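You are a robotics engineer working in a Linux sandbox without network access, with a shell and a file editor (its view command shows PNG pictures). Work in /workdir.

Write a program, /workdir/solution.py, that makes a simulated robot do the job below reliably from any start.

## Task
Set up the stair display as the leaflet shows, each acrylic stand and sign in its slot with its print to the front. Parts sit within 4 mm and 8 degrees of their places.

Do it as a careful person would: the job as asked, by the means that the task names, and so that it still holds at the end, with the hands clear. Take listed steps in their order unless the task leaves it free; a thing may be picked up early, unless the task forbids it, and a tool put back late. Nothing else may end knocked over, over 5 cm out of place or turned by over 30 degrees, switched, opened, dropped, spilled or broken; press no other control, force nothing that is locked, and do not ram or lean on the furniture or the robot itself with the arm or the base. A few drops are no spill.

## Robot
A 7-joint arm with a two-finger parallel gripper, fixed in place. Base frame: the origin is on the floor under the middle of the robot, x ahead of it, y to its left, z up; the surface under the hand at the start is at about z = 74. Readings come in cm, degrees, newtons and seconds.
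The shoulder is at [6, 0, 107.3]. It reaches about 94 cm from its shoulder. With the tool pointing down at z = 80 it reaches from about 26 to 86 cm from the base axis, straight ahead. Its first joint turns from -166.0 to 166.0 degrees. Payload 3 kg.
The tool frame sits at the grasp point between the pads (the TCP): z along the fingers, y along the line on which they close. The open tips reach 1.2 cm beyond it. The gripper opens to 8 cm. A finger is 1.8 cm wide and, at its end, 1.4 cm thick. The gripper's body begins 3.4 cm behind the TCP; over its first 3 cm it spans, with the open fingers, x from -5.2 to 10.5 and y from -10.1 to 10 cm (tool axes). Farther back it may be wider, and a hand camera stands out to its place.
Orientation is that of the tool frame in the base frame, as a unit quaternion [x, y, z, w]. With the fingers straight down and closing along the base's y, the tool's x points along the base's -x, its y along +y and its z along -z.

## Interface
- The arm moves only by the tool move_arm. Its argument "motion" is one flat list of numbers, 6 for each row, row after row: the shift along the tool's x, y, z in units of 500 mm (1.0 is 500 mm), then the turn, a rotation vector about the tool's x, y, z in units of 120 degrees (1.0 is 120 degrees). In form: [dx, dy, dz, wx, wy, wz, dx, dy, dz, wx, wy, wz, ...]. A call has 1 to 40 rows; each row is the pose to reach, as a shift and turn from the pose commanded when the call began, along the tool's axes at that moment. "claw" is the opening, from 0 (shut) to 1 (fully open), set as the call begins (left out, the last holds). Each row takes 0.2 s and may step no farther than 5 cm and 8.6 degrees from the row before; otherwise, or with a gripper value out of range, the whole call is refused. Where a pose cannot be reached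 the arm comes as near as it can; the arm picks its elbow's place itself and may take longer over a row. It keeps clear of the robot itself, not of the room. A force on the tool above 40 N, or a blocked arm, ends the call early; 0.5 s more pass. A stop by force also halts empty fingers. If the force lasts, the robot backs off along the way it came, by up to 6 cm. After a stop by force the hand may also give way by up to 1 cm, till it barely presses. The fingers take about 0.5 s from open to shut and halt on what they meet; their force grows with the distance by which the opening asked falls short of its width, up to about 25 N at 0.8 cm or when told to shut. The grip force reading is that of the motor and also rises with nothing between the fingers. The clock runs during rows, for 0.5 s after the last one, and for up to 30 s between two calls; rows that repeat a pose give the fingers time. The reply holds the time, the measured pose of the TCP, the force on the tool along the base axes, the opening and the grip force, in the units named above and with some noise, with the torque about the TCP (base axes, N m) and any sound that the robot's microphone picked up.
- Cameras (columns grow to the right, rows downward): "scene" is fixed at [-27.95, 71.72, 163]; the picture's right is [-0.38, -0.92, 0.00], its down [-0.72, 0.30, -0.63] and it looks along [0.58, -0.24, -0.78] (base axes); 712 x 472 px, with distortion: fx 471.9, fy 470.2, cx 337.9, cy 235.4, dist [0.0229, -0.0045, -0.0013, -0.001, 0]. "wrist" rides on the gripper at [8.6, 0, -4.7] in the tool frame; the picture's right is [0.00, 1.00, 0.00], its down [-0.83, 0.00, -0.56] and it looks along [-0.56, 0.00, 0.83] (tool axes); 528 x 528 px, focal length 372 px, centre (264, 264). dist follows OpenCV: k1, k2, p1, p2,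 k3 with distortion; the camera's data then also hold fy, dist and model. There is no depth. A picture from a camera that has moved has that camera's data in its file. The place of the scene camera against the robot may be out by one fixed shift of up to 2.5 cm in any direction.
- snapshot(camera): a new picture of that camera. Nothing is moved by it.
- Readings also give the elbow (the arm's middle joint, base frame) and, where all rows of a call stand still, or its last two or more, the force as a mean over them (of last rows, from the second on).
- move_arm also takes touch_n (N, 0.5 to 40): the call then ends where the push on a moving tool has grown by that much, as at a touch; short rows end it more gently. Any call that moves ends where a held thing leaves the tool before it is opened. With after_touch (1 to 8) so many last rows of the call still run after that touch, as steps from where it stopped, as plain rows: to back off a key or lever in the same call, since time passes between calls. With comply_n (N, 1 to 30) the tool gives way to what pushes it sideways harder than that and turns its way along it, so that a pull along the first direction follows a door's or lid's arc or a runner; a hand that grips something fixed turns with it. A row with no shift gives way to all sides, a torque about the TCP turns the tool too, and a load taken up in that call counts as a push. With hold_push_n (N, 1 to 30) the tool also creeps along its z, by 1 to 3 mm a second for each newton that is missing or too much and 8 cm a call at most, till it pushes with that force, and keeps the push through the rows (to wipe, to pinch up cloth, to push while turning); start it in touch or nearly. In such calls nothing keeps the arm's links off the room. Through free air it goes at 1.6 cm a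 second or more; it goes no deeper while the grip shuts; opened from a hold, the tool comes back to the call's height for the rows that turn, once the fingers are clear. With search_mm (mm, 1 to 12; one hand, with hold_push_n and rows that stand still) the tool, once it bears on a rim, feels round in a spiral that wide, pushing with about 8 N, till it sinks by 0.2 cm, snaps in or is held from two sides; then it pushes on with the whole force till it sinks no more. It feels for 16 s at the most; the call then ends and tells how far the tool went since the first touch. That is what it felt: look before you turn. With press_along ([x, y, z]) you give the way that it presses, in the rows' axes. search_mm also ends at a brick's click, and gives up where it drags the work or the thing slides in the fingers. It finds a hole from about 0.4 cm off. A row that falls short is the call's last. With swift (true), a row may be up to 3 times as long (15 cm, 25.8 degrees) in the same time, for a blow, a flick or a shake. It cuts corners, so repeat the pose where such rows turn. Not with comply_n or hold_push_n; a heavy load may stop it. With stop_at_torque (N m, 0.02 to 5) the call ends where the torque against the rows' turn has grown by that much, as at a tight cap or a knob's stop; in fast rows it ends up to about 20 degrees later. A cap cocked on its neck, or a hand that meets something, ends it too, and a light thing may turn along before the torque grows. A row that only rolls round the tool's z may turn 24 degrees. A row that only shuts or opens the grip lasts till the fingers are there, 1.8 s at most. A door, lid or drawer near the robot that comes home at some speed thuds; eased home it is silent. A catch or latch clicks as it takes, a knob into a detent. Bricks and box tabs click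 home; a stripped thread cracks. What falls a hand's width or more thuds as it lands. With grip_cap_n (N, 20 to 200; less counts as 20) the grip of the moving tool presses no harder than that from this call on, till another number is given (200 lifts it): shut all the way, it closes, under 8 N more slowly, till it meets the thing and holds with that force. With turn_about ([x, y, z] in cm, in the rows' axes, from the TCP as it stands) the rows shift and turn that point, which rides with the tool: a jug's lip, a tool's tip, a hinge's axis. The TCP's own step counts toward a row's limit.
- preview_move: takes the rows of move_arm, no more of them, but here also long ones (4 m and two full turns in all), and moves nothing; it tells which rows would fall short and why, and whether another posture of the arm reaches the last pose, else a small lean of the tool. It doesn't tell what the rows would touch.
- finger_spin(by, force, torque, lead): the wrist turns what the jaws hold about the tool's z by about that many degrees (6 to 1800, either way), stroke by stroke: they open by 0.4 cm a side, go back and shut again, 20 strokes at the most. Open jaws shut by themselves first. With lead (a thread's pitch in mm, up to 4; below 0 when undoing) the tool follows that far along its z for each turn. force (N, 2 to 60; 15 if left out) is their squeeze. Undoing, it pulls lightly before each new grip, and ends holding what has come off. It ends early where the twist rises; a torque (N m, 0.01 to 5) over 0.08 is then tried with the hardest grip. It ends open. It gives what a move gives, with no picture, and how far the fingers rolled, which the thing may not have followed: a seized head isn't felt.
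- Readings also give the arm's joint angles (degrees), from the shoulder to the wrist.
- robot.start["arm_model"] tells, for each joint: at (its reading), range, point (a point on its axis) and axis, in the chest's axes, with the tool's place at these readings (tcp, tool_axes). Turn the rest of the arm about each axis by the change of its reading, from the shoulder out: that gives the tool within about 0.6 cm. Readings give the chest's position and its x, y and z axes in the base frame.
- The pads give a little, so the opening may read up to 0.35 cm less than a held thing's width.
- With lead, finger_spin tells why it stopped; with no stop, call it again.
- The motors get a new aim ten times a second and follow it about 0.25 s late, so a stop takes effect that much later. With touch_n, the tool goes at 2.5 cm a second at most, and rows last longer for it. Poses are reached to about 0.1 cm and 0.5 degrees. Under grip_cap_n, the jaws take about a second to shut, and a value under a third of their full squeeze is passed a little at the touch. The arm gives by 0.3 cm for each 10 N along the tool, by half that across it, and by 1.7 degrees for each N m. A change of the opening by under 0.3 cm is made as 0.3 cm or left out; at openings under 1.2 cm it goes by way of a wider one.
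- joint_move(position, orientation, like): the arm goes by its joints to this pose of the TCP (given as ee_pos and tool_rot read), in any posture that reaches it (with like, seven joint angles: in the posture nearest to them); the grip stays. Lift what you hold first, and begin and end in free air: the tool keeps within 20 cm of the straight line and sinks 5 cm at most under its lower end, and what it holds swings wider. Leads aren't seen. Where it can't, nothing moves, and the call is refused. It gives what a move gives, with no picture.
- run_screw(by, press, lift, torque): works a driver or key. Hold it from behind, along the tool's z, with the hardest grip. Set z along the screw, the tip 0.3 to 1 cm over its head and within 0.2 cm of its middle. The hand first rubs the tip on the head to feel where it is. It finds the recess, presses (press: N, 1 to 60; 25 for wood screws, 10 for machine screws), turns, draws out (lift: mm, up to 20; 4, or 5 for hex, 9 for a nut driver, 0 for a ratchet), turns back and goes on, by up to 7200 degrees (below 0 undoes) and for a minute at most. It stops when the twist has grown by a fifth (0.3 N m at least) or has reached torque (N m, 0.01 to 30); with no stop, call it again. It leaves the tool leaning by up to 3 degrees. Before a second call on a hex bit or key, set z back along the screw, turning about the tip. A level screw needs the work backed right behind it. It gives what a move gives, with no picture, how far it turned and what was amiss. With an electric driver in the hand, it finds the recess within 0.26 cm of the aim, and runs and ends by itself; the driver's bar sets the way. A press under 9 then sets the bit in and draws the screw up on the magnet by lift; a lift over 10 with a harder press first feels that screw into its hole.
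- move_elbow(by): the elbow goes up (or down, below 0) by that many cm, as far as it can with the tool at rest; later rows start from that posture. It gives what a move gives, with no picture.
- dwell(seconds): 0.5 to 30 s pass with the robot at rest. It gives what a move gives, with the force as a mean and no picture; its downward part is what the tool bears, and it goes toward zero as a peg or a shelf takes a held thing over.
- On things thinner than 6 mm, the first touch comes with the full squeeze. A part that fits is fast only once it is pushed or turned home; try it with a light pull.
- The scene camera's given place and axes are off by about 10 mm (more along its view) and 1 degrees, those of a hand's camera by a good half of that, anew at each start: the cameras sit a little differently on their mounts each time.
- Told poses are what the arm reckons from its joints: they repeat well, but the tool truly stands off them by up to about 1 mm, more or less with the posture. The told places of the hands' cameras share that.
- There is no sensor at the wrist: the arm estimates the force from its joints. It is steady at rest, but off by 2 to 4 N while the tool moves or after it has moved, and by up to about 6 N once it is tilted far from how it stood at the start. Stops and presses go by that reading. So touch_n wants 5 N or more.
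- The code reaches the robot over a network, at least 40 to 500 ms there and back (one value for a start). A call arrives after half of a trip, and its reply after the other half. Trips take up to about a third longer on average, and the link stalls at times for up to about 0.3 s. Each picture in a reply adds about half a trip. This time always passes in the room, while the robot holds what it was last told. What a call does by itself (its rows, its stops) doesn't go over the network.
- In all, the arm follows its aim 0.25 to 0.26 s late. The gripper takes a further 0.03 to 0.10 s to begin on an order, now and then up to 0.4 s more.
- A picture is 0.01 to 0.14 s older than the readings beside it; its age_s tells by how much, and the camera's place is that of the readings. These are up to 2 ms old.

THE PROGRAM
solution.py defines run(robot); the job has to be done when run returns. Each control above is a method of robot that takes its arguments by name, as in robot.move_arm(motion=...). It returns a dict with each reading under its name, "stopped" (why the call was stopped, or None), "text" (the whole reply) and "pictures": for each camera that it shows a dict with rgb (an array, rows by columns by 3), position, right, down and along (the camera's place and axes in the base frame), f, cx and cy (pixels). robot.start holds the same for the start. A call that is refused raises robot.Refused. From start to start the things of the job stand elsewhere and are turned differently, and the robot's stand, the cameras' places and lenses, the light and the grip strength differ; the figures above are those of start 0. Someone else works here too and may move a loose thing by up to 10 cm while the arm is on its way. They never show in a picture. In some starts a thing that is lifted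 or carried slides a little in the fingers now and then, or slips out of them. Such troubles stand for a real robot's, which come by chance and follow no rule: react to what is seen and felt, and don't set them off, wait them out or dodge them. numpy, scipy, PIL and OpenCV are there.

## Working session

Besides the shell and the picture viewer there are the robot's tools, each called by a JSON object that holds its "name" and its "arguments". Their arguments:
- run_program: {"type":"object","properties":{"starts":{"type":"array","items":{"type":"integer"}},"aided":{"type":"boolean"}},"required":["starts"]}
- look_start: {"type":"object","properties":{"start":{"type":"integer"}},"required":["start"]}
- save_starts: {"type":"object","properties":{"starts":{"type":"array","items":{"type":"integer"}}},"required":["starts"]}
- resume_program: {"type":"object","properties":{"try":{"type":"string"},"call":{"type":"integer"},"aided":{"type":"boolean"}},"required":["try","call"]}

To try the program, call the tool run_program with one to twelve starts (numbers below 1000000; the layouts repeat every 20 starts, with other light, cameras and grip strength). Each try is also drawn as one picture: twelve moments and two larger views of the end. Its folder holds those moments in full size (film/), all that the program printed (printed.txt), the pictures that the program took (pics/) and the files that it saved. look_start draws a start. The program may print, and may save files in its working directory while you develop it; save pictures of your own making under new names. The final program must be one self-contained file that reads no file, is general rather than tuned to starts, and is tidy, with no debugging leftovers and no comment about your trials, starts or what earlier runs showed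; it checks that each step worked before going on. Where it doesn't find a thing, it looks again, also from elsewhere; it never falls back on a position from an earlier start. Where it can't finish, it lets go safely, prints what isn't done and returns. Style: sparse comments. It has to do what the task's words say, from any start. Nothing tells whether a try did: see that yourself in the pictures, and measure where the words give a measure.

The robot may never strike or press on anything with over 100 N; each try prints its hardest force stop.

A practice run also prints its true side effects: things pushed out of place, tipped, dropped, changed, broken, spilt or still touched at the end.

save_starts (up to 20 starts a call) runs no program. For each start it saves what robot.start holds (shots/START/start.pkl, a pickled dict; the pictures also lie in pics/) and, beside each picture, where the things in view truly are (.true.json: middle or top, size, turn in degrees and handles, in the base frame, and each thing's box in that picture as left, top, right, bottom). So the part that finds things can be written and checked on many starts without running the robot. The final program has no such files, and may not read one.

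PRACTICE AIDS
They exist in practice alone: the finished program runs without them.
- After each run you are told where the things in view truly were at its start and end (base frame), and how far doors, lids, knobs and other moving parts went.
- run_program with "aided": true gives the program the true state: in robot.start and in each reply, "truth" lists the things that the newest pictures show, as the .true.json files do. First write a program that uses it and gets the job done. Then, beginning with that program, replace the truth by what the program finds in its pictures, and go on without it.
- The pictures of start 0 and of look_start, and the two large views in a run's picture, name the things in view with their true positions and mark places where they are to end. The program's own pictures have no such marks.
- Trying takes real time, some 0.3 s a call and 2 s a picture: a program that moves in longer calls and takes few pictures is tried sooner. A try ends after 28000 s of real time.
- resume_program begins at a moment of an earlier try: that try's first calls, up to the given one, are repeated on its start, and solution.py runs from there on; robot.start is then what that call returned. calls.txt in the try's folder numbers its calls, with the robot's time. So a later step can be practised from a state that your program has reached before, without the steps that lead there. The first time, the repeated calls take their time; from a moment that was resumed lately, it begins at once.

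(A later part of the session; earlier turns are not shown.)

```bash
cd /workdir && cat dev/src/80_job.py
```

```text
# ---------------------------------------------------------------- the job

# In the leaflet's order: what goes in, and the slots that it may go in.
GOALS = ([("side panel", [("groove", -1), ("groove", 1)])] * 2
         + [("shelf", [("step", k)]) for k in range(3)]
         + [(ROWS[k][j], [("shelf", k, j)]) for k, order in ((2, (0, 1, 2)), (1, (0, 1, 2)), (0, (0, 2, 1))) for j in order]
         + [("name plate", ["front"])])


class Job:
    def __init__(self, robot):
        self.world = World()
        self.hand = Hand(robot, self.world)
        self.arm = self.hand.arm
        self.finder = Finder(self.hand, self.world)
        self.failures = [0] * len(GOALS)

    def unfinished(self):
        left = []
        for i, (name, slots) in enumerate(GOALS):
            done = sum(bool(p and p.seat.proper) for p in map(self.world.holder, slots))
            if done <= GOALS[:i].count(GOALS[i]):
                left.append(i)
        return left

    def work(self):
        self.finder.survey()
        for _ in range(3):
            while self.advance():
                pass
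            if self.inspect():
                break

    def advance(self):
        """Tries the next step that is open and not given up; False if there is none."""
        left = self.unfinished()
        for i in left:
            waits = any(GOALS[k][0] in ("side panel", "shelf") and GOALS[k] != GOALS[i] for k in left if k < i)
            if self.failures[i] < 10 and not waits:
                self.failures[i] += 1
                try:
                    self.install(*GOALS[i])
                except Trouble as trouble:
                    print(f"{GOALS[i][0]}: {trouble}")
                    self.recover(trouble)
                return True
        return False

    def recover(self, trouble):
        hand = self.hand
        for _ in range(3):
            try:
                if isinstance(trouble, Dropped):
                    part, centre = hand.held, hand.held.middle
                    hand.held = part.T = None
                    hand.line(shift(0, 0, 8) @ self.arm.aim)
                    self.finder.search(part, centre)
                elif hand.held:
                    self.set_down()
                    self.finder.locate(self.world.base, hand.look(self.world.base.middle, 36, 70))
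                return
            except Trouble as further:
                print(further)
                trouble = further

    def install(self, name, slots):
        world = self.world
        parts = [p for p in world.parts if p.name == name and not (p.seat and p.seat.proper)]
        for part in parts:
            if part.T is None:
                self.finder.search(part, world.base.middle)

        def goals(part):
            return [s for s in world.seats(part) if s.proper and s.slot in slots]

        for ways in (world.steps, world.detours):
            steps = sorted([s for p in parts for s in ways(p, goals(p))], key=lambda s: s.cost)
            step = next((s for s in steps[:12] if self.within_reach(s)), None)
            if step:
                break
        else:
            raise Trouble("no way to grip it")
        self.pick(step)
        self.put(step.seat, step.release)
        self.check(step.part)

    def within_reach(self, step):
        grip = GRIPS[step.part.shape][step.grip]
        pick, put = step.part.T @ step.take @ grip.tool, step.seat.T @ step.release @ grip.tool
        path = [*self.hand.route(self.arm.aim, pick, 8, self.arm.joints[6]), *[pick] * 4, *self.hand.route(pick, put, 8), put]
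        return self.arm.can_follow(path)

    def opening(self, part, T, width):
        """The widest useful opening that the things round a tool pose leave room for."""
        gaps = np.clip(width + np.array([1.6, 1.2, .9, .7, .55]), 1.3, 8)
        room = clearance(np.array([T] * len(gaps)), gaps, self.world.points(part), part.corners[:, 2].min())
        return gaps[np.argmax(room >= min(.45, room.max() - .03))]

    def pick(self, step):
        hand, arm, part = self.hand, self.arm, step.part
        grip, planned = GRIPS[part.shape][step.grip], part.T
        reach = step.take @ grip.tool
        gap = self.opening(part, part.T @ reach, grip.width)
        for _ in range(3):
            T = hand.above(part.T @ reach, gap)
            top = max(b.corners[:, 2].max() for b in self.world.group(part.root))
            hand.travel(shift(0, 0, max(0, top + 3.5 - T[2, 3])) @ T, gap)
            view = hand.snap()
            steady = self.finder.locate(part, view)
            if apart(planned, part.T)[0] > 1 or apart(planned, part.T)[1] > 4:
                raise Trouble("it has been moved")
            if steady:
                break
        if part.host and not self.finder.refit(part, [view], (.04, .04, .04, .5, .5, .3), least=.25):
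            self.finder.search(part, part.middle)
            raise Trouble("it was not in its slot")
        T = part.T @ reach
        hand.line(shift(0, 0, arm.aim[2, 3] - T[2, 3]) @ T)
        thin = grip.flat and part.shape is not SHELF
        if hand.line(shift(0, 0, .4 * thin) @ T, .5, touch_n=8) and thin and not hand.line(shift(0, 0, -.15) @ T, .1, touch_n=5):
            hand.line(shift(0, 0, .04) @ arm.aim)
        reached = arm.tool[2, 3] - T[2, 3] < .3
        if not reached or not -.4 < arm.grip(0) - grip.width < .3:
            part.doubts = part.doubts + 1.5 * np.array([max(apart(g.tool, grip.tool) * np.array([1, .1])) < 1.2
                                                        for g in GRIPS[part.shape]])
            arm.grip(gap)
            hand.line(hand.above(arm.aim, gap))
            raise Trouble("the grip missed" if reached else "something is in the fingers' way")
        error = inv(T) @ arm.tool
        hand.held, hand.grip = part, grip
        hand.hold = grip.tool @ pose(error[:3, 3] * (1, 0, 1), rot(rotvec(error) * Y))
        part.seat = part.host = None
        part.doubts = 0.0
        hand.line(shift(0, 0, 1.5) @ arm.aim, .6)

    def see_held(self, view):
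        """Corrects how the part sits in the fingers; it may have slid."""
        hand = self.hand
        part, across = hand.held, view.tool[:3, 1]
        up = unit(Z - across * across[2])
        frame = pose(view.tool[:3, 3], np.array([np.cross(across, up), across, up]).T)
        loose = 3 if hand.grip.flat and part.shape is not SHELF else 1
        sigmas = (.05 * loose, .04, .05, .4, loose, .4), (.06 * loose, .04, .4, .4, 2, .4), (.3 * loose, .05, .6, .6, 8, .6)
        found = least_move([part], [view], self.world.known(part), frame, sigmas)
        if found.quality > .35:
            part.T = found.move @ part.T
            hand.hold = inv(part.T) @ view.tool

    def put(self, seat, release):
        hand, arm, part = self.hand, self.arm, self.hand.held
        entry = seat.depth - release[1, 3]
        nudges = [(0, 0), (0, 0), (.14, 0), (-.14, 0), (0, .12), (0, -.12)]

        def tool(height):
            return shift(0, 0, height) @ seat.T @ release @ hand.hold

        def steady():
            view = hand.snap()
            self.see_held(view)
            return not seat.host or self.finder.locate(seat.host, view)

        for _ in range(4):
            hand.travel(hand.above(tool(entry), arm.gap))
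            if not steady():
                continue
            while nudges:
                height = arm.aim[2, 3] - tool(0)[2, 3]
                hand.line(tool(height))
                if not entry + .6 < height < entry + 2:
                    if not hand.line(tool(entry + 1), .5, touch_n=8):
                        raise Trouble("something is in the way")
                    if not steady():
                        break
                off = pose(rot(np.radians(heading(seat.T)) * Z) @ (*nudges.pop(0), 0))
                hand.line(off @ tool(entry + .45), .5)
                slack = .22 if part.shape is PANEL and len(nudges) > 1 else min(entry - .36, .55)
                if self.insert(off @ tool(0), .12 * (entry == seat.depth)) < slack or not seat.host:
                    self.let_go()
                    part.sit(seat)
                    return
                hand.line(shift(0, 0, .5) @ arm.aim, .5)
            else:
                raise Trouble("it does not go in")
        raise Trouble("its place is not clear to see")

    def insert(self, goal, beyond):
        """Lowers the part by touch; gives how far it stays above the goal."""
        arm, left = self.arm, np.inf
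        for force in (7, 10, 13, 13):
            through = self.hand.line(shift(0, 0, goal[2, 3] - beyond - arm.aim[2, 3]) @ arm.aim, .16, touch_n=force)
            left, before = arm.tool[2, 3] - goal[2, 3], left
            if through or left < .15 or left > before - .05:
                break
        return left

    def let_go(self):
        hand, part = self.hand, self.hand.held
        gap = self.opening(part, self.arm.tool, hand.grip.width)
        hand.held = None
        self.arm.grip(gap)
        hand.line(shift(0, 0, 1) @ hand.above(self.arm.aim, gap), 1.5)

    def set_down(self):
        """Puts what the hand holds in the handiest safe place."""
        world, part = self.world, self.hand.held
        wanted = np.array([g is self.hand.grip for g in GRIPS[part.shape]])
        seats = [s for s in world.seats(part) if not s.proper] + world.table_seats(part)
        costs = [world.costs(part, s.T, world.points(part), wanted).min() + apart(s.T, part.T)[1] / 90 for s in seats]
        if not np.isfinite(min(costs, default=np.inf)):
            raise Trouble(f"no place for the {part.name}")
        seat = seats[np.argmin(costs)]
        self.put(seat, world.releases(part, seat)[0][1])
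        self.check(part)

    def fault(self, part, views):
        """How a seated part is off: None if it sits well, 'high' if it has to go farther in, 'hidden' or 'lost'."""
        seat = part.seat
        there = part.at(seat.T)
        others = self.world.known(*self.world.group(part))
        frame = upright_frame(there)
        sigma = np.array([.05, .05, .06, .7, .7, .4]) * (1 if seat.host else 4)
        best = least_move([there], views, others, frame, (sigma, sigma * (2, 2, 7, 4, 3, 4)))
        if best.count < 15:
            return "hidden"
        move, most = best.move, best.quality + .04
        half = {PANEL: 7.8, SHELF: 10.8, PLATE: 5}.get(part.shape)
        for end in (-half, half) if half and seat.host else ():
            # One end may rest on the rim.
            foot = frame @ shift(end, 0, there.corners[:, 2].min() - frame[2, 3])
            tipped = foot @ turn(Y, np.degrees(seat.depth / (2 * end))) @ inv(foot)
            found = fit([part.at(tipped @ there.T)], views, others, frame, sigma * (2, 1, 2, 2, 1, 2))
            if found.quality > most:
                move, most = found.move @ tipped, found.quality
        if most < .42:
            return "lost"
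        high = seat.host and (apply(move, there.corners) - there.corners)[:, 2].max() > .25
        if high or not seat.host:
            part.T = move @ there.T
        return "high" if high else None

    def check(self, part):
        """Makes sure that a part sits in its seat, pressing it home if need be."""
        hand, finder = self.hand, self.finder
        views = [hand.snap()]
        for attempt in range(4):
            if attempt or part.shape is PANEL:
                views = [hand.look(part.middle, 17 + part.shape.radius, 55, self.front_of(part))] + views[:attempt == 1]
            if part.host:
                finder.refit(part.root, views)
            fault = self.fault(part, views)
            if fault is None or attempt and fault == "hidden":
                if part.host:
                    part.sit(part.seat)
                else:
                    part.seat = None
                    finder.settle(part)
                return
            if fault == "high" and attempt in (1, 2):
                self.press(part)
            elif attempt:
                break
        finder.search(part, part.middle)
        if not part.seat:
            raise Trouble("it did not stay in its slot")

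    def front_of(self, part):
        """The bearing from which to look at a seated part's face."""
        bearing = heading(part.T) + 90
        if part.shape is PANEL:
            return bearing + 180 * (abs(wrap(bearing - bearing_of(part.middle))) > 90)
        return heading(part.root.T) + 90 if part.host else None

    def press(self, part):
        hand, seated = self.hand, part.at(part.seat.T)
        top = part.shape.high[1]
        spots = {SHELF: [(-8.7, 0, 0), (8.7, 0, 0)], PANEL: [(-.2, 7.6, 0), (5, top, 0)]}.get(part.shape, [(0, top, 0)])
        for spot in np.array(spots, float):
            point = apply(part.T, spot)
            point[2] = apply(seated.T, spot)[2]
            tools = np.array([pose(point) @ turn(Z, heading(seated.T) + a) @ turn(Y, t) @ DOWN @ shift(0, 0, -1.2)
                              for a in range(0, 360, 90) for t in (0, 15, -15)])
            room = clearance(tools, [0] * len(tools), self.world.points(part))
            cost = strain(tools) + np.where(room > .1, 3 * (1 - room), np.inf) + 9 * (1 + tools[:, 2, 2])
            if np.isfinite(cost.min()):
                T = tools[cost.argmin()]
                above = shift(0, 0, 1) @ hand.above(T, 0)
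                hand.travel(above, 0)
                hand.line(shift(0, 0, -.1) @ T, .25, touch_n=10)
                hand.line(above)

    def inspect(self):
        """Looks the whole display over; True if all that was put in is still in place."""
        world, base = self.world, self.world.base
        centre = apply(base.T, np.array([0, 0, 6]))
        views = [self.hand.look(centre, 34, 52, heading(base.T) + 90)]
        views.append(self.hand.look(centre, 34, 65, unlike=views))
        self.finder.refit(base, views)
        before = self.unfinished()
        for part in world.parts:
            if part.seat and part.seat.proper and self.fault(part, views):
                try:
                    self.check(part)
                except Trouble as trouble:
                    print(f"{part.name}: {trouble}")
        return self.unfinished() == before

    def withdraw(self):
        hand, arm = self.hand, self.arm
        if hand.held:
            hand.line(shift(0, 0, TABLE - hand.held.corners[:, 2].min()) @ arm.aim, .5, touch_n=6)
            self.let_go()
        hand.line(shift(0, 0, max(0, 104 - arm.aim[2, 3])) @ arm.aim)


def run(robot):
    job = Job(robot)
    for stage in (job.work, job.withdraw):
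        try:
            stage()
        except (Trouble, robot.Refused) as trouble:
            print(trouble)
    left = [GOALS[i][0] for i in job.unfinished()]
    print("Not in place: " + ", ".join(left) if left else "The display is set up.")
```

```bash
cd /workdir && cat dev/src/40_grasp.py dev/src/50_world.py
```

```text
# ---------------------------------------------------------------- the hand and its grips

def finger_boxes(gap):
    g = gap / 2
    return [(-.9, .9, g, g + 1.45, -.7, 1.2), (-1, 1, g, g + 2, -1.6, -.7), (-1.05, 1.05, g, g + 2.6, -3.4, -1.6)]


def hand_boxes(gap):
    """The hand's half with y above zero: fingers, palm, motor, camera, its stalk and the wrist."""
    y = max(9.3, 6.1 + gap / 2)
    return np.array(finger_boxes(gap) + [
        (-1.8, 1.8, -y, y, -4.8, -3.35), (-2.3, 2.3, -y, y, -12, -4.8), (-4.2, 0, -1.8, 1.8, -9, -3.65),
        (-5.3, 0, -1.8, 1.8, -9, -4.35), (6.7, 10.6, -1.8, 1.8, -7.4, -3.35), (0, 9, -1.2, 1.2, -11, -5.5),
        (-5, 5, -5, 5, -30, -10)]).reshape(-1, 3, 2)


def hand_points(gap):
    points = np.vstack([np.stack(np.meshgrid(*[np.linspace(a, b, int((b - a) / 2.5) + 2) for a, b in box]), -1)
                        .reshape(-1, 3) for box in hand_boxes(gap)])
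    return np.vstack([points, points * (1, -1, 1)])


CAMERA = np.array([8.6, 0, -4.7])
FINGER = Shape([box_corners(b) for b in finger_boxes(0)], step=1.0)


def forearm_balls(tools):
    wrist, way = posture(tools)[3:]
    return np.stack([wrist - way * d for d in (0, 9, 18)], 1)


def clearance(tools, gaps, points, support=TABLE):
    """Room between hand poses and points, up to 1 cm. Fingertips may come down to the support's height."""
    room = np.ones(len(tools))
    for i, (T, gap, balls) in enumerate(zip(tools, gaps, forearm_balls(tools))):
        boxes = hand_boxes(gap)
        middle, half = boxes.mean(2), (boxes[..., 1] - boxes[..., 0]) / 2
        lowest = T[2, 3] + middle @ (T[2, 0], -abs(T[2, 1]), T[2, 2]) - half @ abs(T[2, :3])
        if lowest[0] < TABLE - .1:
            room[i] = 0
            continue
        room[i] = min(1, lowest[1:].min() - TABLE, balls[:, 2].min() - 7 - TABLE)
        near = points[points[:, 2] > min(lowest.min(), balls[:, 2].min() - 7) - 1]
        if len(near) and room[i] > 0:
            if balls[:, 2].min() - 8 < near[:, 2].max():
                room[i] = min(room[i], np.sqrt(((near[::4, None] - balls) ** 2).sum(2).min()) - 7)
            p = (near - T[:3, 3]) @ T[:3, :3]
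            p[:, 1] = abs(p[:, 1])
            keep = (p[:, 2] < 2.2) & (p[:, 1] < 11) & (p[:, 0] > -6.3) & (p[:, 0] < 11.6)
            d = np.linalg.norm(np.maximum(abs(p[keep, None] - middle) - half, 0), axis=2)
            d[(near[keep, 2] < support + .12) & (lowest[0] > support - .1), 0] = 1
            room[i] = min(room[i], d.min(initial=1))
    return room


Grip = namedtuple("Grip", "tool width cost flat rough", defaults=[False])


def pinch(tcp, way, across, width, cost, flat=False):
    return [Grip(pose(tcp, np.array([np.cross(y, way), y, way]).T), width, cost, flat) for y in (across, -across)]


def face_grips(shape, centre, angles, overlaps, cost=0.0):
    """Grips on the two faces, coming in over the outline toward a point of it."""
    grips = []
    for angle in angles:
        way = rot(np.radians(angle) * Z) @ -Y
        rim = centre + way * (shape.entry(centre - 30 * way, way[None])[0] - 30)
        for overlap in overlaps:
            grips += pinch(rim + way * (overlap - 1.2), way, Z, shape.high[2] - shape.low[2],
                           cost + (max(2.2 - overlap, 0) / .8) ** 2 + (angle / 60) ** 2 * (abs(angle) < 60))
    return grips


def edge_grips(site, width, tilts, depths, cost):
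    """Grips across an upright part's width, with the site that far behind the fingertips."""
    ways = [rot(np.radians(tilt) * X) @ -Y for tilt in tilts]
    return [g for way in ways for depth in depths
            for g in pinch(site + way * (depth - 1.2), way, X, width, cost + (max(1.3 - depth, 0) / .7) ** 2)]


def flat_grips(shape, site, across, width, tilts, cost, sides=(1, -1), lift=.07):
    """Grips across a part that lies on a face, with the fingertips just off what it lies on."""
    pad = np.mgrid[-.88:.89:.11, -.6:1.21:.1].reshape(2, -1).T
    half, along = (shape.high[2] - shape.low[2]) / 2, np.cross(across, Z)
    grips = []
    for side, tilt in itertools.product(sides, tilts):
        way = rot(np.radians(tilt) * across) @ (-side * Z)
        points = pad @ np.array([np.cross(across, way), way])
        height = side * points[:, 2] - (side * points[:, 2]).min() + lift
        touching = points[height < 2 * half].mean(0)
        rise = lift - half - (side * points[:, 2]).min()
        grips += pinch(site - along * (touching @ along) + side * rise * Z, way, across, width, cost, True)
    return grips


def rough_grips(shape, centres, spans):
    """Grips from all round, good enough to get a part out of an awkward place. A span is a site, an axis and a width."""
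    grips = [g for c in centres for g in face_grips(shape, np.array(c, float), range(-180, 180, 15), (1.0, 1.6, 2.2))]
    for site, across, width in spans:
        grips += flat_grips(shape, np.array(site, float), across, width, range(-55, 56, 10), .5)
        for angle, depth in itertools.product(range(0, 360, 12), (.7, 1.3)):
            way = rot(np.radians(angle) * across) @ Z
            grips += pinch(site + way * (depth - 1.2), way, across, width, 1.6 - depth)
    return [g._replace(rough=True, cost=g.cost + np.linalg.norm(g.tool[:3, 3] - shape.middle) / 3) for g in grips]


def both(*angles):
    return sorted({a * s for a in angles for s in (1, -1)})


def stand_grips(shape):
    right, left = (shape.corners[shape.corners[:, 0] * s > (shape.corners[:, 0] * s).max() - .03] for s in (1, -1))
    shorter = min((right, left), key=lambda side: np.ptp(side[:, 1]))
    site = np.array([shape.middle[0], shorter[:, 1].mean(), 0])
    width = shape.high[0] - shape.low[0]
    depths = (.6, .95, 1.3)
    if np.ptp(shorter[:, 1]) > 2:
        site[1], depths = shorter[:, 1].max(), (1.1, 1.4, 1.8, 2.3)
    grips = face_grips(shape, 3.6 * Y, both(0, 15, 30, 45, 75), (1.0, 1.25, 1.5, 1.8, 2.2, 2.7))
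    grips += edge_grips(site, width, both(0, 8, 15, 24, 35, 45), depths, 1.0)
    site[1] = min(site[1], 4.35)
    grips += flat_grips(shape, site, X, width, both(0, 15, 25, 35, 40, 45, 50), 1.5)
    return grips + rough_grips(shape, [3.3 * Y], [(site, X, width), (shape.middle * Y, Y, shape.high[1]), (.05 * Y, X, 2)])


LYING = both(0, 15, 25, 35, 42, 48)
GRIPS = {shape: stand_grips(shape) for shape in STANDS.values()}
# Held by its faces, a panel pivots in the fingers at a light touch.
GRIPS[PANEL] = (edge_grips(np.array([5.2, 10.2, 0]), 5.2, both(0, 10, 20, 27, 34, 41, 48), (1.6, 2.0, 2.4), 0)
                + face_grips(PANEL, np.array([5.2, 8, 0]), both(0, 15, 30, 45), (2.4, 3.2, 3.9), 2.0)
                + face_grips(PANEL, np.array([0, 4, 0]), (0, 15, 30, 45), (1.8, 2.6), 1.5)
                + flat_grips(PANEL, np.array([5.2, 8.7, 0]), X, 5.2, LYING, 1.5)
                + flat_grips(PANEL, np.array([0, 3.8, 0]), Y, 7.6, both(0, 20), 2.5)
                + flat_grips(PANEL, np.array([-5.2, 2.0, 0]), Y, 4.0, both(0, 20), 3.0)
                + rough_grips(PANEL, [(5.2, 8, 0), (5.2, 2.5, 0), (0, 3, 0), (-5.2, 1.5, 0)],
                              [((5.2, 8.7, 0), X, 5.2), ((-.2, 3.8, 0), Y, 7.6), ((-5.4, 2, 0), Y, 4)]))
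# With the camera close to it, a shelf would hide everything else.
GRIPS[SHELF] = [g._replace(cost=g.cost + (max(7 - abs(apply(g.tool, CAMERA)[2] + .5), 0) / 1.8) ** 2)
                for x in (0, -3.2, 3.2, -7, 7)
                for g in flat_grips(SHELF, np.array([x, 0, -.5]), Y, 4.4, both(0, 12, 18, 25, 38), (x / 4) ** 2, lift=.14)]
GRIPS[SHELF] += [g for s in (1, -1) for tilt in both(0, 25) for way in [rot(np.radians(tilt) * Z) @ (s * Y)]
                 for g in pinch(np.array([3.2, -1.4 * s, -.5]), way, Z, 1.0, 2.0)]
GRIPS[SHELF] += rough_grips(SHELF, [(-9, 0, -.5), (9, 0, -.5)], [((x, 0, -.5), Y, 4.4) for x in (-11, -7, -3, 3, 7, 11)])
GRIPS[PLATE] = (face_grips(PLATE, 2 * Y, both(0, 7, 15, 180), (.9, 1.05, 1.2, 1.4, 1.7, 2.2))
                + [g for x in (-1, 1) for g in face_grips(PLATE, np.array([3.2 * x, 2.2, 0]),
                                                          [-x * a for a in (0, 35, 45, 55, 90)], (1.2, 1.7, 2.4), 1)]
                + [g for x in (-3.8, 0, 3.8) for g in flat_grips(PLATE, np.array([x, 2, 0]), Y, 4.0, LYING, 1.5)]
                + rough_grips(PLATE, [(x, 2, 0) for x in (-3, 0, 3)], [((x, 2, 0), Y, 4) for x in (-4.2, 0, 4.2)]))


# ---------------------------------------------------------------- what stands where, and what to do next

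class Seat(namedtuple("Seat", "slot proper host local depth")):
    """A place for a part: in a slot of that depth, or lying on the table."""

    @property
    def T(self):
        return self.local if self.host is None else self.host.T @ self.local


Step = namedtuple("Step", "cost part take grip seat release")
REGRIP_COST = 5.0
FLAT = [turn(Z, a) @ turn(Y, flip) for a in range(0, 360, 45) for flip in (0, 180)]
POSTURES = np.array([turn(Z, a) @ turn(Y, b) @ turn(X, c) @ DOWN
                     for a in range(0, 360, 45) for b in both(0, 15, 30, 45) for c in both(0, 20, 30, 40, 50)])


def effort(tools):
    """The cost of working with the tool in these poses."""
    tilt = np.degrees(np.arccos(np.clip(-tools[:, 2, 2], -1, 1)))
    return np.where(tilt > 62, np.inf, strain(tools) + (tilt / 45) ** 2 + 3 * np.clip(-tools[:, 2, 0] - .1, 0, 1) ** 2)


class World:
    def __init__(self):
        self.base = Body("base", BASE, ("wood",))
        self.tray = Body("tray", TRAY, ("wood",))
        self.rack = Body("rack", RACK, ("wood",))
        self.leaflet = Body("leaflet", LEAFLET, ("white",))
        self.panels = [Body("side panel", PANEL, ("pink",)) for _ in range(2)]
        self.shelves = [Body("shelf", SHELF, ("teal", "glaring teal")) for _ in range(3)]
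        self.stands = [Body(name, shape, ("white", name)) for name, shape in STANDS.items()]
        self.plate = Body("name plate", PLATE, ("navy",))
        self.parts = [*self.panels, *self.shelves, *self.stands, self.plate]
        self.bodies = [self.base, self.tray, self.rack, self.leaflet, *self.parts]
        self.bare = np.zeros((0, 2))
        for shelf in self.shelves:
            shelf.least_fit = .72

    def known(self, *without):
        return [b for b in self.bodies if b.T is not None and b not in without]

    def group(self, body):
        """A body and all that rides on it."""
        return [body] + [r for b in self.known() if b.host is body for r in self.group(b)]

    def move(self, body, move):
        for b in self.group(body):
            b.T = move @ b.T

    def holder(self, slot):
        return next((p for p in self.parts if p.seat and p.seat.slot == slot), None)

    def points(self, *without):
        return np.vstack([np.zeros((0, 3))] + [apply(b.T, b.shape.points) for b in self.known(*without)])

    def seats(self, part):
        """The slots that are free for a part, in every way that it goes in."""
        def ways(slot, host, T, depth, final=False):
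            return [Seat(slot, final and not a, host, T @ turn(Z, a) @ UPRIGHT, depth) for a in (0, 180)]

        seats = []
        if part.shape is PANEL:
            for s in (-1, 1):
                seats += ways(("groove", s), self.base, shift(10.8 * s, 1.2, -1.4) @ turn(Z, 90), 1.4, True)
                seats += ways(("rack", s), self.rack, shift(0, 3 * s, -1.2), 1.2)
        elif part.shape is SHELF:
            seats = [Seat(("step", k), True, self.base, shift(0, 1 + y, h - .4) @ turn(Z, a), 1.0)
                     for k, (y, h) in enumerate(STEPS) for a in (0, 180)]
        elif part.shape is PLATE:
            seats = ways("front", self.base, shift(0, -8.5, -1.4), 1.4, True)
            seats += ways("tray", self.tray, shift(0, 11.75, -1), 1.0)
            seats += [s._replace(proper=False, local=s.local @ shift(0, 5, 0) @ turn(Z, a) @ shift(0, -2, 0))
                      for s in seats for a in (90, -90)]
        else:
            for k, (x, y) in enumerate(TRAY_SLOTS):
                seats += ways(("tray", k), self.tray, shift(x, y, -1), 1.0)
            for k, j in itertools.product(range(3), range(3)):
                shelf = self.holder(("step", k))
                if shelf:
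                    way = round(shelf.T[:3, 0] @ self.base.T[:3, 0])
                    T = turn(Z, 90 - 90 * way) @ shift(6.4 * (j - 1), 0, -1)
                    seats += ways(("shelf", k, j), shelf, T, 1.0, ROWS[k][j] == part.name)
        return [s for s in seats if s.host.T is not None and self.holder(s.slot) in (None, part)]

    def spots(self, part):
        """The three freest spots of the table within easy reach."""
        room = cKDTree(self.points(part)[::5, :2]).query(self.bare)[0]
        radius = np.linalg.norm(self.bare - SHOULDER[:2], axis=1)
        value = np.minimum(room, 16) - .15 * abs(radius - 56) - .05 * np.linalg.norm(self.bare - part.middle[:2], axis=1)
        value[room < min(part.shape.radius + 2, 11)] = -np.inf
        spots = []
        while len(spots) < 3 and np.isfinite(value).any():
            spots.append(self.bare[value.argmax()])
            value[np.linalg.norm(self.bare - spots[-1], axis=1) < 14] = -np.inf
        return spots

    def table_seats(self, part, turns=FLAT):
        """Ways to rest a part, turned in any of these ways, on the freest spots."""
        points = self.points(part)[::5] * (1, 1, 0) + TABLE * Z
        seats = []
        for spot, R in itertools.product(self.spots(part), turns):
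            corners = apply(R, part.shape.corners - part.shape.middle)
            T = shift(*spot, TABLE - corners[:, 2].min()) @ R @ shift(*-part.shape.middle)
            if part.shape.distance(apply(inv(T), points[np.linalg.norm(points[:, :2] - spot, axis=1) < 16])).min(initial=9) > 1.5:
                seats.append(Seat(None, False, None, T, 0.0))
        return seats

    def resting(self, part, grip):
        """Where to lay a part down that is held by any grip, as flat as the hand allows; None if nowhere."""
        seats = self.table_seats(part, POSTURES @ inv(grip.tool * np.array([1, 1, 1, 0]) + np.diag([0, 0, 0, 1])))
        if not seats:
            return None
        poses = np.array([s.T for s in seats])
        tools, points = poses @ grip.tool, self.points(part)
        cost = effort(tools) + (np.degrees(np.arccos(np.minimum(abs(poses[:, 2, 2]), 1))) / 25) ** 2
        cost += np.linalg.norm(poses[:, :2, 3] - part.middle[:2], axis=1) / 60
        free = (i for i in np.argsort(cost)[:np.isfinite(cost).sum()]
                if clearance(tools[i:i + 1], [grip.width + 1.2], points)[0] > .3)
        return next((seats[i] for i in free), None)

    def costs(self, part, T, points, wanted):
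        """For each of a part's grips, the cost of having the hand on it at pose T."""
        grips = GRIPS[part.shape]
        tools = T @ np.array([g.tool for g in grips])
        cost = np.where(wanted, effort(tools), np.inf)
        check = np.flatnonzero(np.isfinite(cost))
        if len(check):
            points = points[np.linalg.norm(points[:, :2] - apply(T, part.shape.middle)[:2], axis=1) < 42]
            room = clearance(tools[check], [max(1.3, grips[i].width + .55) for i in check], points,
                             apply(T, part.shape.corners)[:, 2].min())
            cost[check] += np.where(room > .1, (np.clip(.6 - room, 0, 1) / .28) ** 2, np.inf)
        return cost

    def releases(self, part, seat):
        """Poses, relative to the seat, in which a part may be let go to drop the rest of the way."""
        if part.shape is PANEL and seat.host:
            # Its low end goes in first: caught on the rim, it would swing round in the fingers.
            return [(0.0, shift(.03, .18, 0) @ turn(Z, 1.3))]
        found = [(0.0, np.eye(4))]
        if seat.proper and part.shape not in (PANEL, SHELF):
            found.append((.8, shift(0, seat.depth - .6, 0)))
            leans = ((3, .6), (3, .7), (4, .6), (4, .7), (5, .6), (5, .7)) if part.shape is PLATE else ((4, .55),)
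            found += [(1.5 + (lean / 5) ** 2 + 4 * (.7 - inside), shift(0, seat.depth, 0) @ turn(X, lean) @ shift(0, -inside, 0))
                      for lean, inside in leans]
        return found

    def takes(self, part, points):
        """For each grip, the cost of taking a part with it and the part's pose as it does: far off, it may be leant."""
        grips = GRIPS[part.shape]
        own = np.array([g.cost for g in grips]) + part.doubts
        leans = (0, 4, -4, 7, -7, 10, -10) if part.seat and part.shape is not SHELF and part.shape is not PANEL else (0,)
        poses = np.array([shift(0, 2, 0) @ turn(X, lean) @ shift(0, -2, 0) for lean in leans])
        costs, wanted = [], np.array([not g.rough for g in grips])
        for lean, take in zip(leans, poses):
            costs.append(own + (lean / 4) ** 2 + self.costs(part, part.T @ take, points, wanted))
            if not lean:
                wanted &= np.array([g.width < 1 for g in grips]) & (posture(part.T @ [g.tool for g in grips])[0] > 70)
        return np.min(costs, axis=0), poses[np.argmin(costs, axis=0)]

    def steps(self, part, seats):
        """Ways to take a part straight to one of the seats, the best first."""
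        points = self.points(part)
        start, takes = self.takes(part, points)
        steps = []
        for seat in seats:
            for extra, release in self.releases(part, seat):
                cost = start + extra + self.costs(part, seat.T @ release, points, np.isfinite(start))
                steps += [Step(cost[i], part, takes[i], i, seat, release) for i in np.flatnonzero(np.isfinite(cost))]
        return sorted(steps, key=lambda s: s.cost)

    def detours(self, part, goals):
        """First steps of the ways to a goal on which the part is put down and gripped anew, the best first."""
        grips, points = GRIPS[part.shape], self.points(part)
        own = np.array([g.cost for g in grips]) + REGRIP_COST
        exact = np.array([not g.rough for g in grips])
        start, takes = self.takes(part, points)
        if not np.isfinite(start).any():
            return []
        seats = [s for s in self.seats(part) if not s.proper and part.shape is not SHELF] + self.table_seats(part)
        seats = [s for s in seats if max(apart(s.T, part.T)) > 1]
        if not seats:
            return []
        table = np.array([self.costs(part, s.T, points, exact) for s in seats])
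        finish = np.min([extra + self.costs(part, s.T @ release, points, exact)
                         for s in goals for extra, release in self.releases(part, s)], axis=0)
        for _ in range(4):
            left = (table + own + finish).min(1)
            finish = np.minimum(finish, (table + left[:, None]).min(0))
        cost = start + REGRIP_COST + table + left[:, None]
        order = [np.unravel_index(i, cost.shape) for i in np.argsort(cost, axis=None)[:200]]
        return [Step(cost[k, i], part, takes[i], i, seats[k], self.releases(part, seats[k])[0][1])
                for k, i in order if np.isfinite(cost[k, i])]

    def rescues(self, part):
        """Ways to take a part with any grip at all and lay it on the bare table, the best first."""
        grips = GRIPS[part.shape]
        cost = [g.cost for g in grips] + self.costs(part, part.T, self.points(part), True) + part.doubts
        for i in np.argsort(cost)[:min(80, np.isfinite(cost).sum())]:
            if self.run_up(part, grips[i].tool, grips[i].width) is not None:
                seat = self.resting(part, grips[i])
                if seat:
                    yield Step(cost[i], part, np.eye(4), i, seat, np.eye(4))

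    def run_up(self, part, hold, width, carries=True):
        """How far back along its fingers the hand is free to rise from a loose part; None if it never is."""
        others, T = self.points(part), part.T @ hold
        others = others[np.linalg.norm(others[:, :2] - T[:2, 3], axis=1) < 35]
        points = np.vstack([others, apply(part.T, part.shape.points)]) if carries else others
        for back in (0, 2, 4, 6, 9):
            path = np.array([shift(0, 0, .3) @ T @ shift(0, 0, -d) for d in range(back)]
                            + [shift(0, 0, h) @ T @ shift(0, 0, -back) for h in (.3, 1, 2, 3, 4.5, 6, 8, 10, 12, 15)])
            if not np.isfinite(strain(path[:back + 1])).all() or clearance(path, [width + .7] * len(path), points).min() < .05:
                continue
            if not carries or all(part.shape.distance(apply(hold @ inv(P), others)).min(initial=0) > -.2 for P in path):
                return back
        return None

    def drags(self, part):
        """Ways to draw a part to a more open place under the shut fingertips: a tool pose and a shift, the best first."""
        points, middle, floor = self.points(part), part.middle, part.corners[:, 2].min()
        walls = points[points[:, 2] > floor + .8]
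        moves = np.array([rot(np.radians(a) * Z) @ (d, 0, 0) for a in range(0, 360, 20) for d in (3, 6, 9)] + [0 * X])
        ends = (middle + moves)[:, :2]
        radius = np.linalg.norm(ends - SHOULDER[:2], axis=1)
        value = np.minimum(cKDTree(walls[:, :2]).query(ends)[0], 9) - .6 * np.maximum(abs(radius - 56) - 16, 0)
        good = (value > value[-1] + 1) & (cKDTree(self.bare).query(ends)[0] < 3)
        for k in np.flatnonzero(good):
            good[k] = all(part.shape.distance(apply(inv(part.T), walls - t * moves[k])).min() > -.15 for t in (.2, .4, .7, 1))
        skin = part.shape.skin[part.shape.skin[:, 1] @ part.T[2, :3] > .5, 0]
        sites = apply(part.T, skin[::max(1, len(skin) // 16)])
        tips = [turn(Z, a) @ turn(Y, t) @ DOWN @ shift(-.9 * np.sign(t), 0, -1.2) for a in range(0, 360, 30)
                for t in both(0, 15, 30, 45, 58)]
        tools = np.array([pose(site) @ tip for site in sites for tip in tips]).reshape(-1, 4, 4)
        cost = effort(tools) + np.repeat(np.linalg.norm(sites - middle, axis=1) / part.shape.radius, len(tips))
        for T in tools[np.argsort(cost)[:min(600, np.isfinite(cost).sum() * good.any())]]:
            if clearance(T[None], [0], points, floor)[0] > .2 and self.run_up(part, inv(part.T) @ T, -.7, False) is not None:
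                for k in sorted(np.flatnonzero(good), key=lambda k: .1 * np.linalg.norm(moves[k]) - value[k]):
                    path = np.array([pose(t * moves[k]) @ T for t in (.25, .5, .75, 1)])
                    if np.isfinite(strain(path)).all() and clearance(path, [0] * 4, points, floor).min() > .2:
                        yield T, moves[k]
                        break
```

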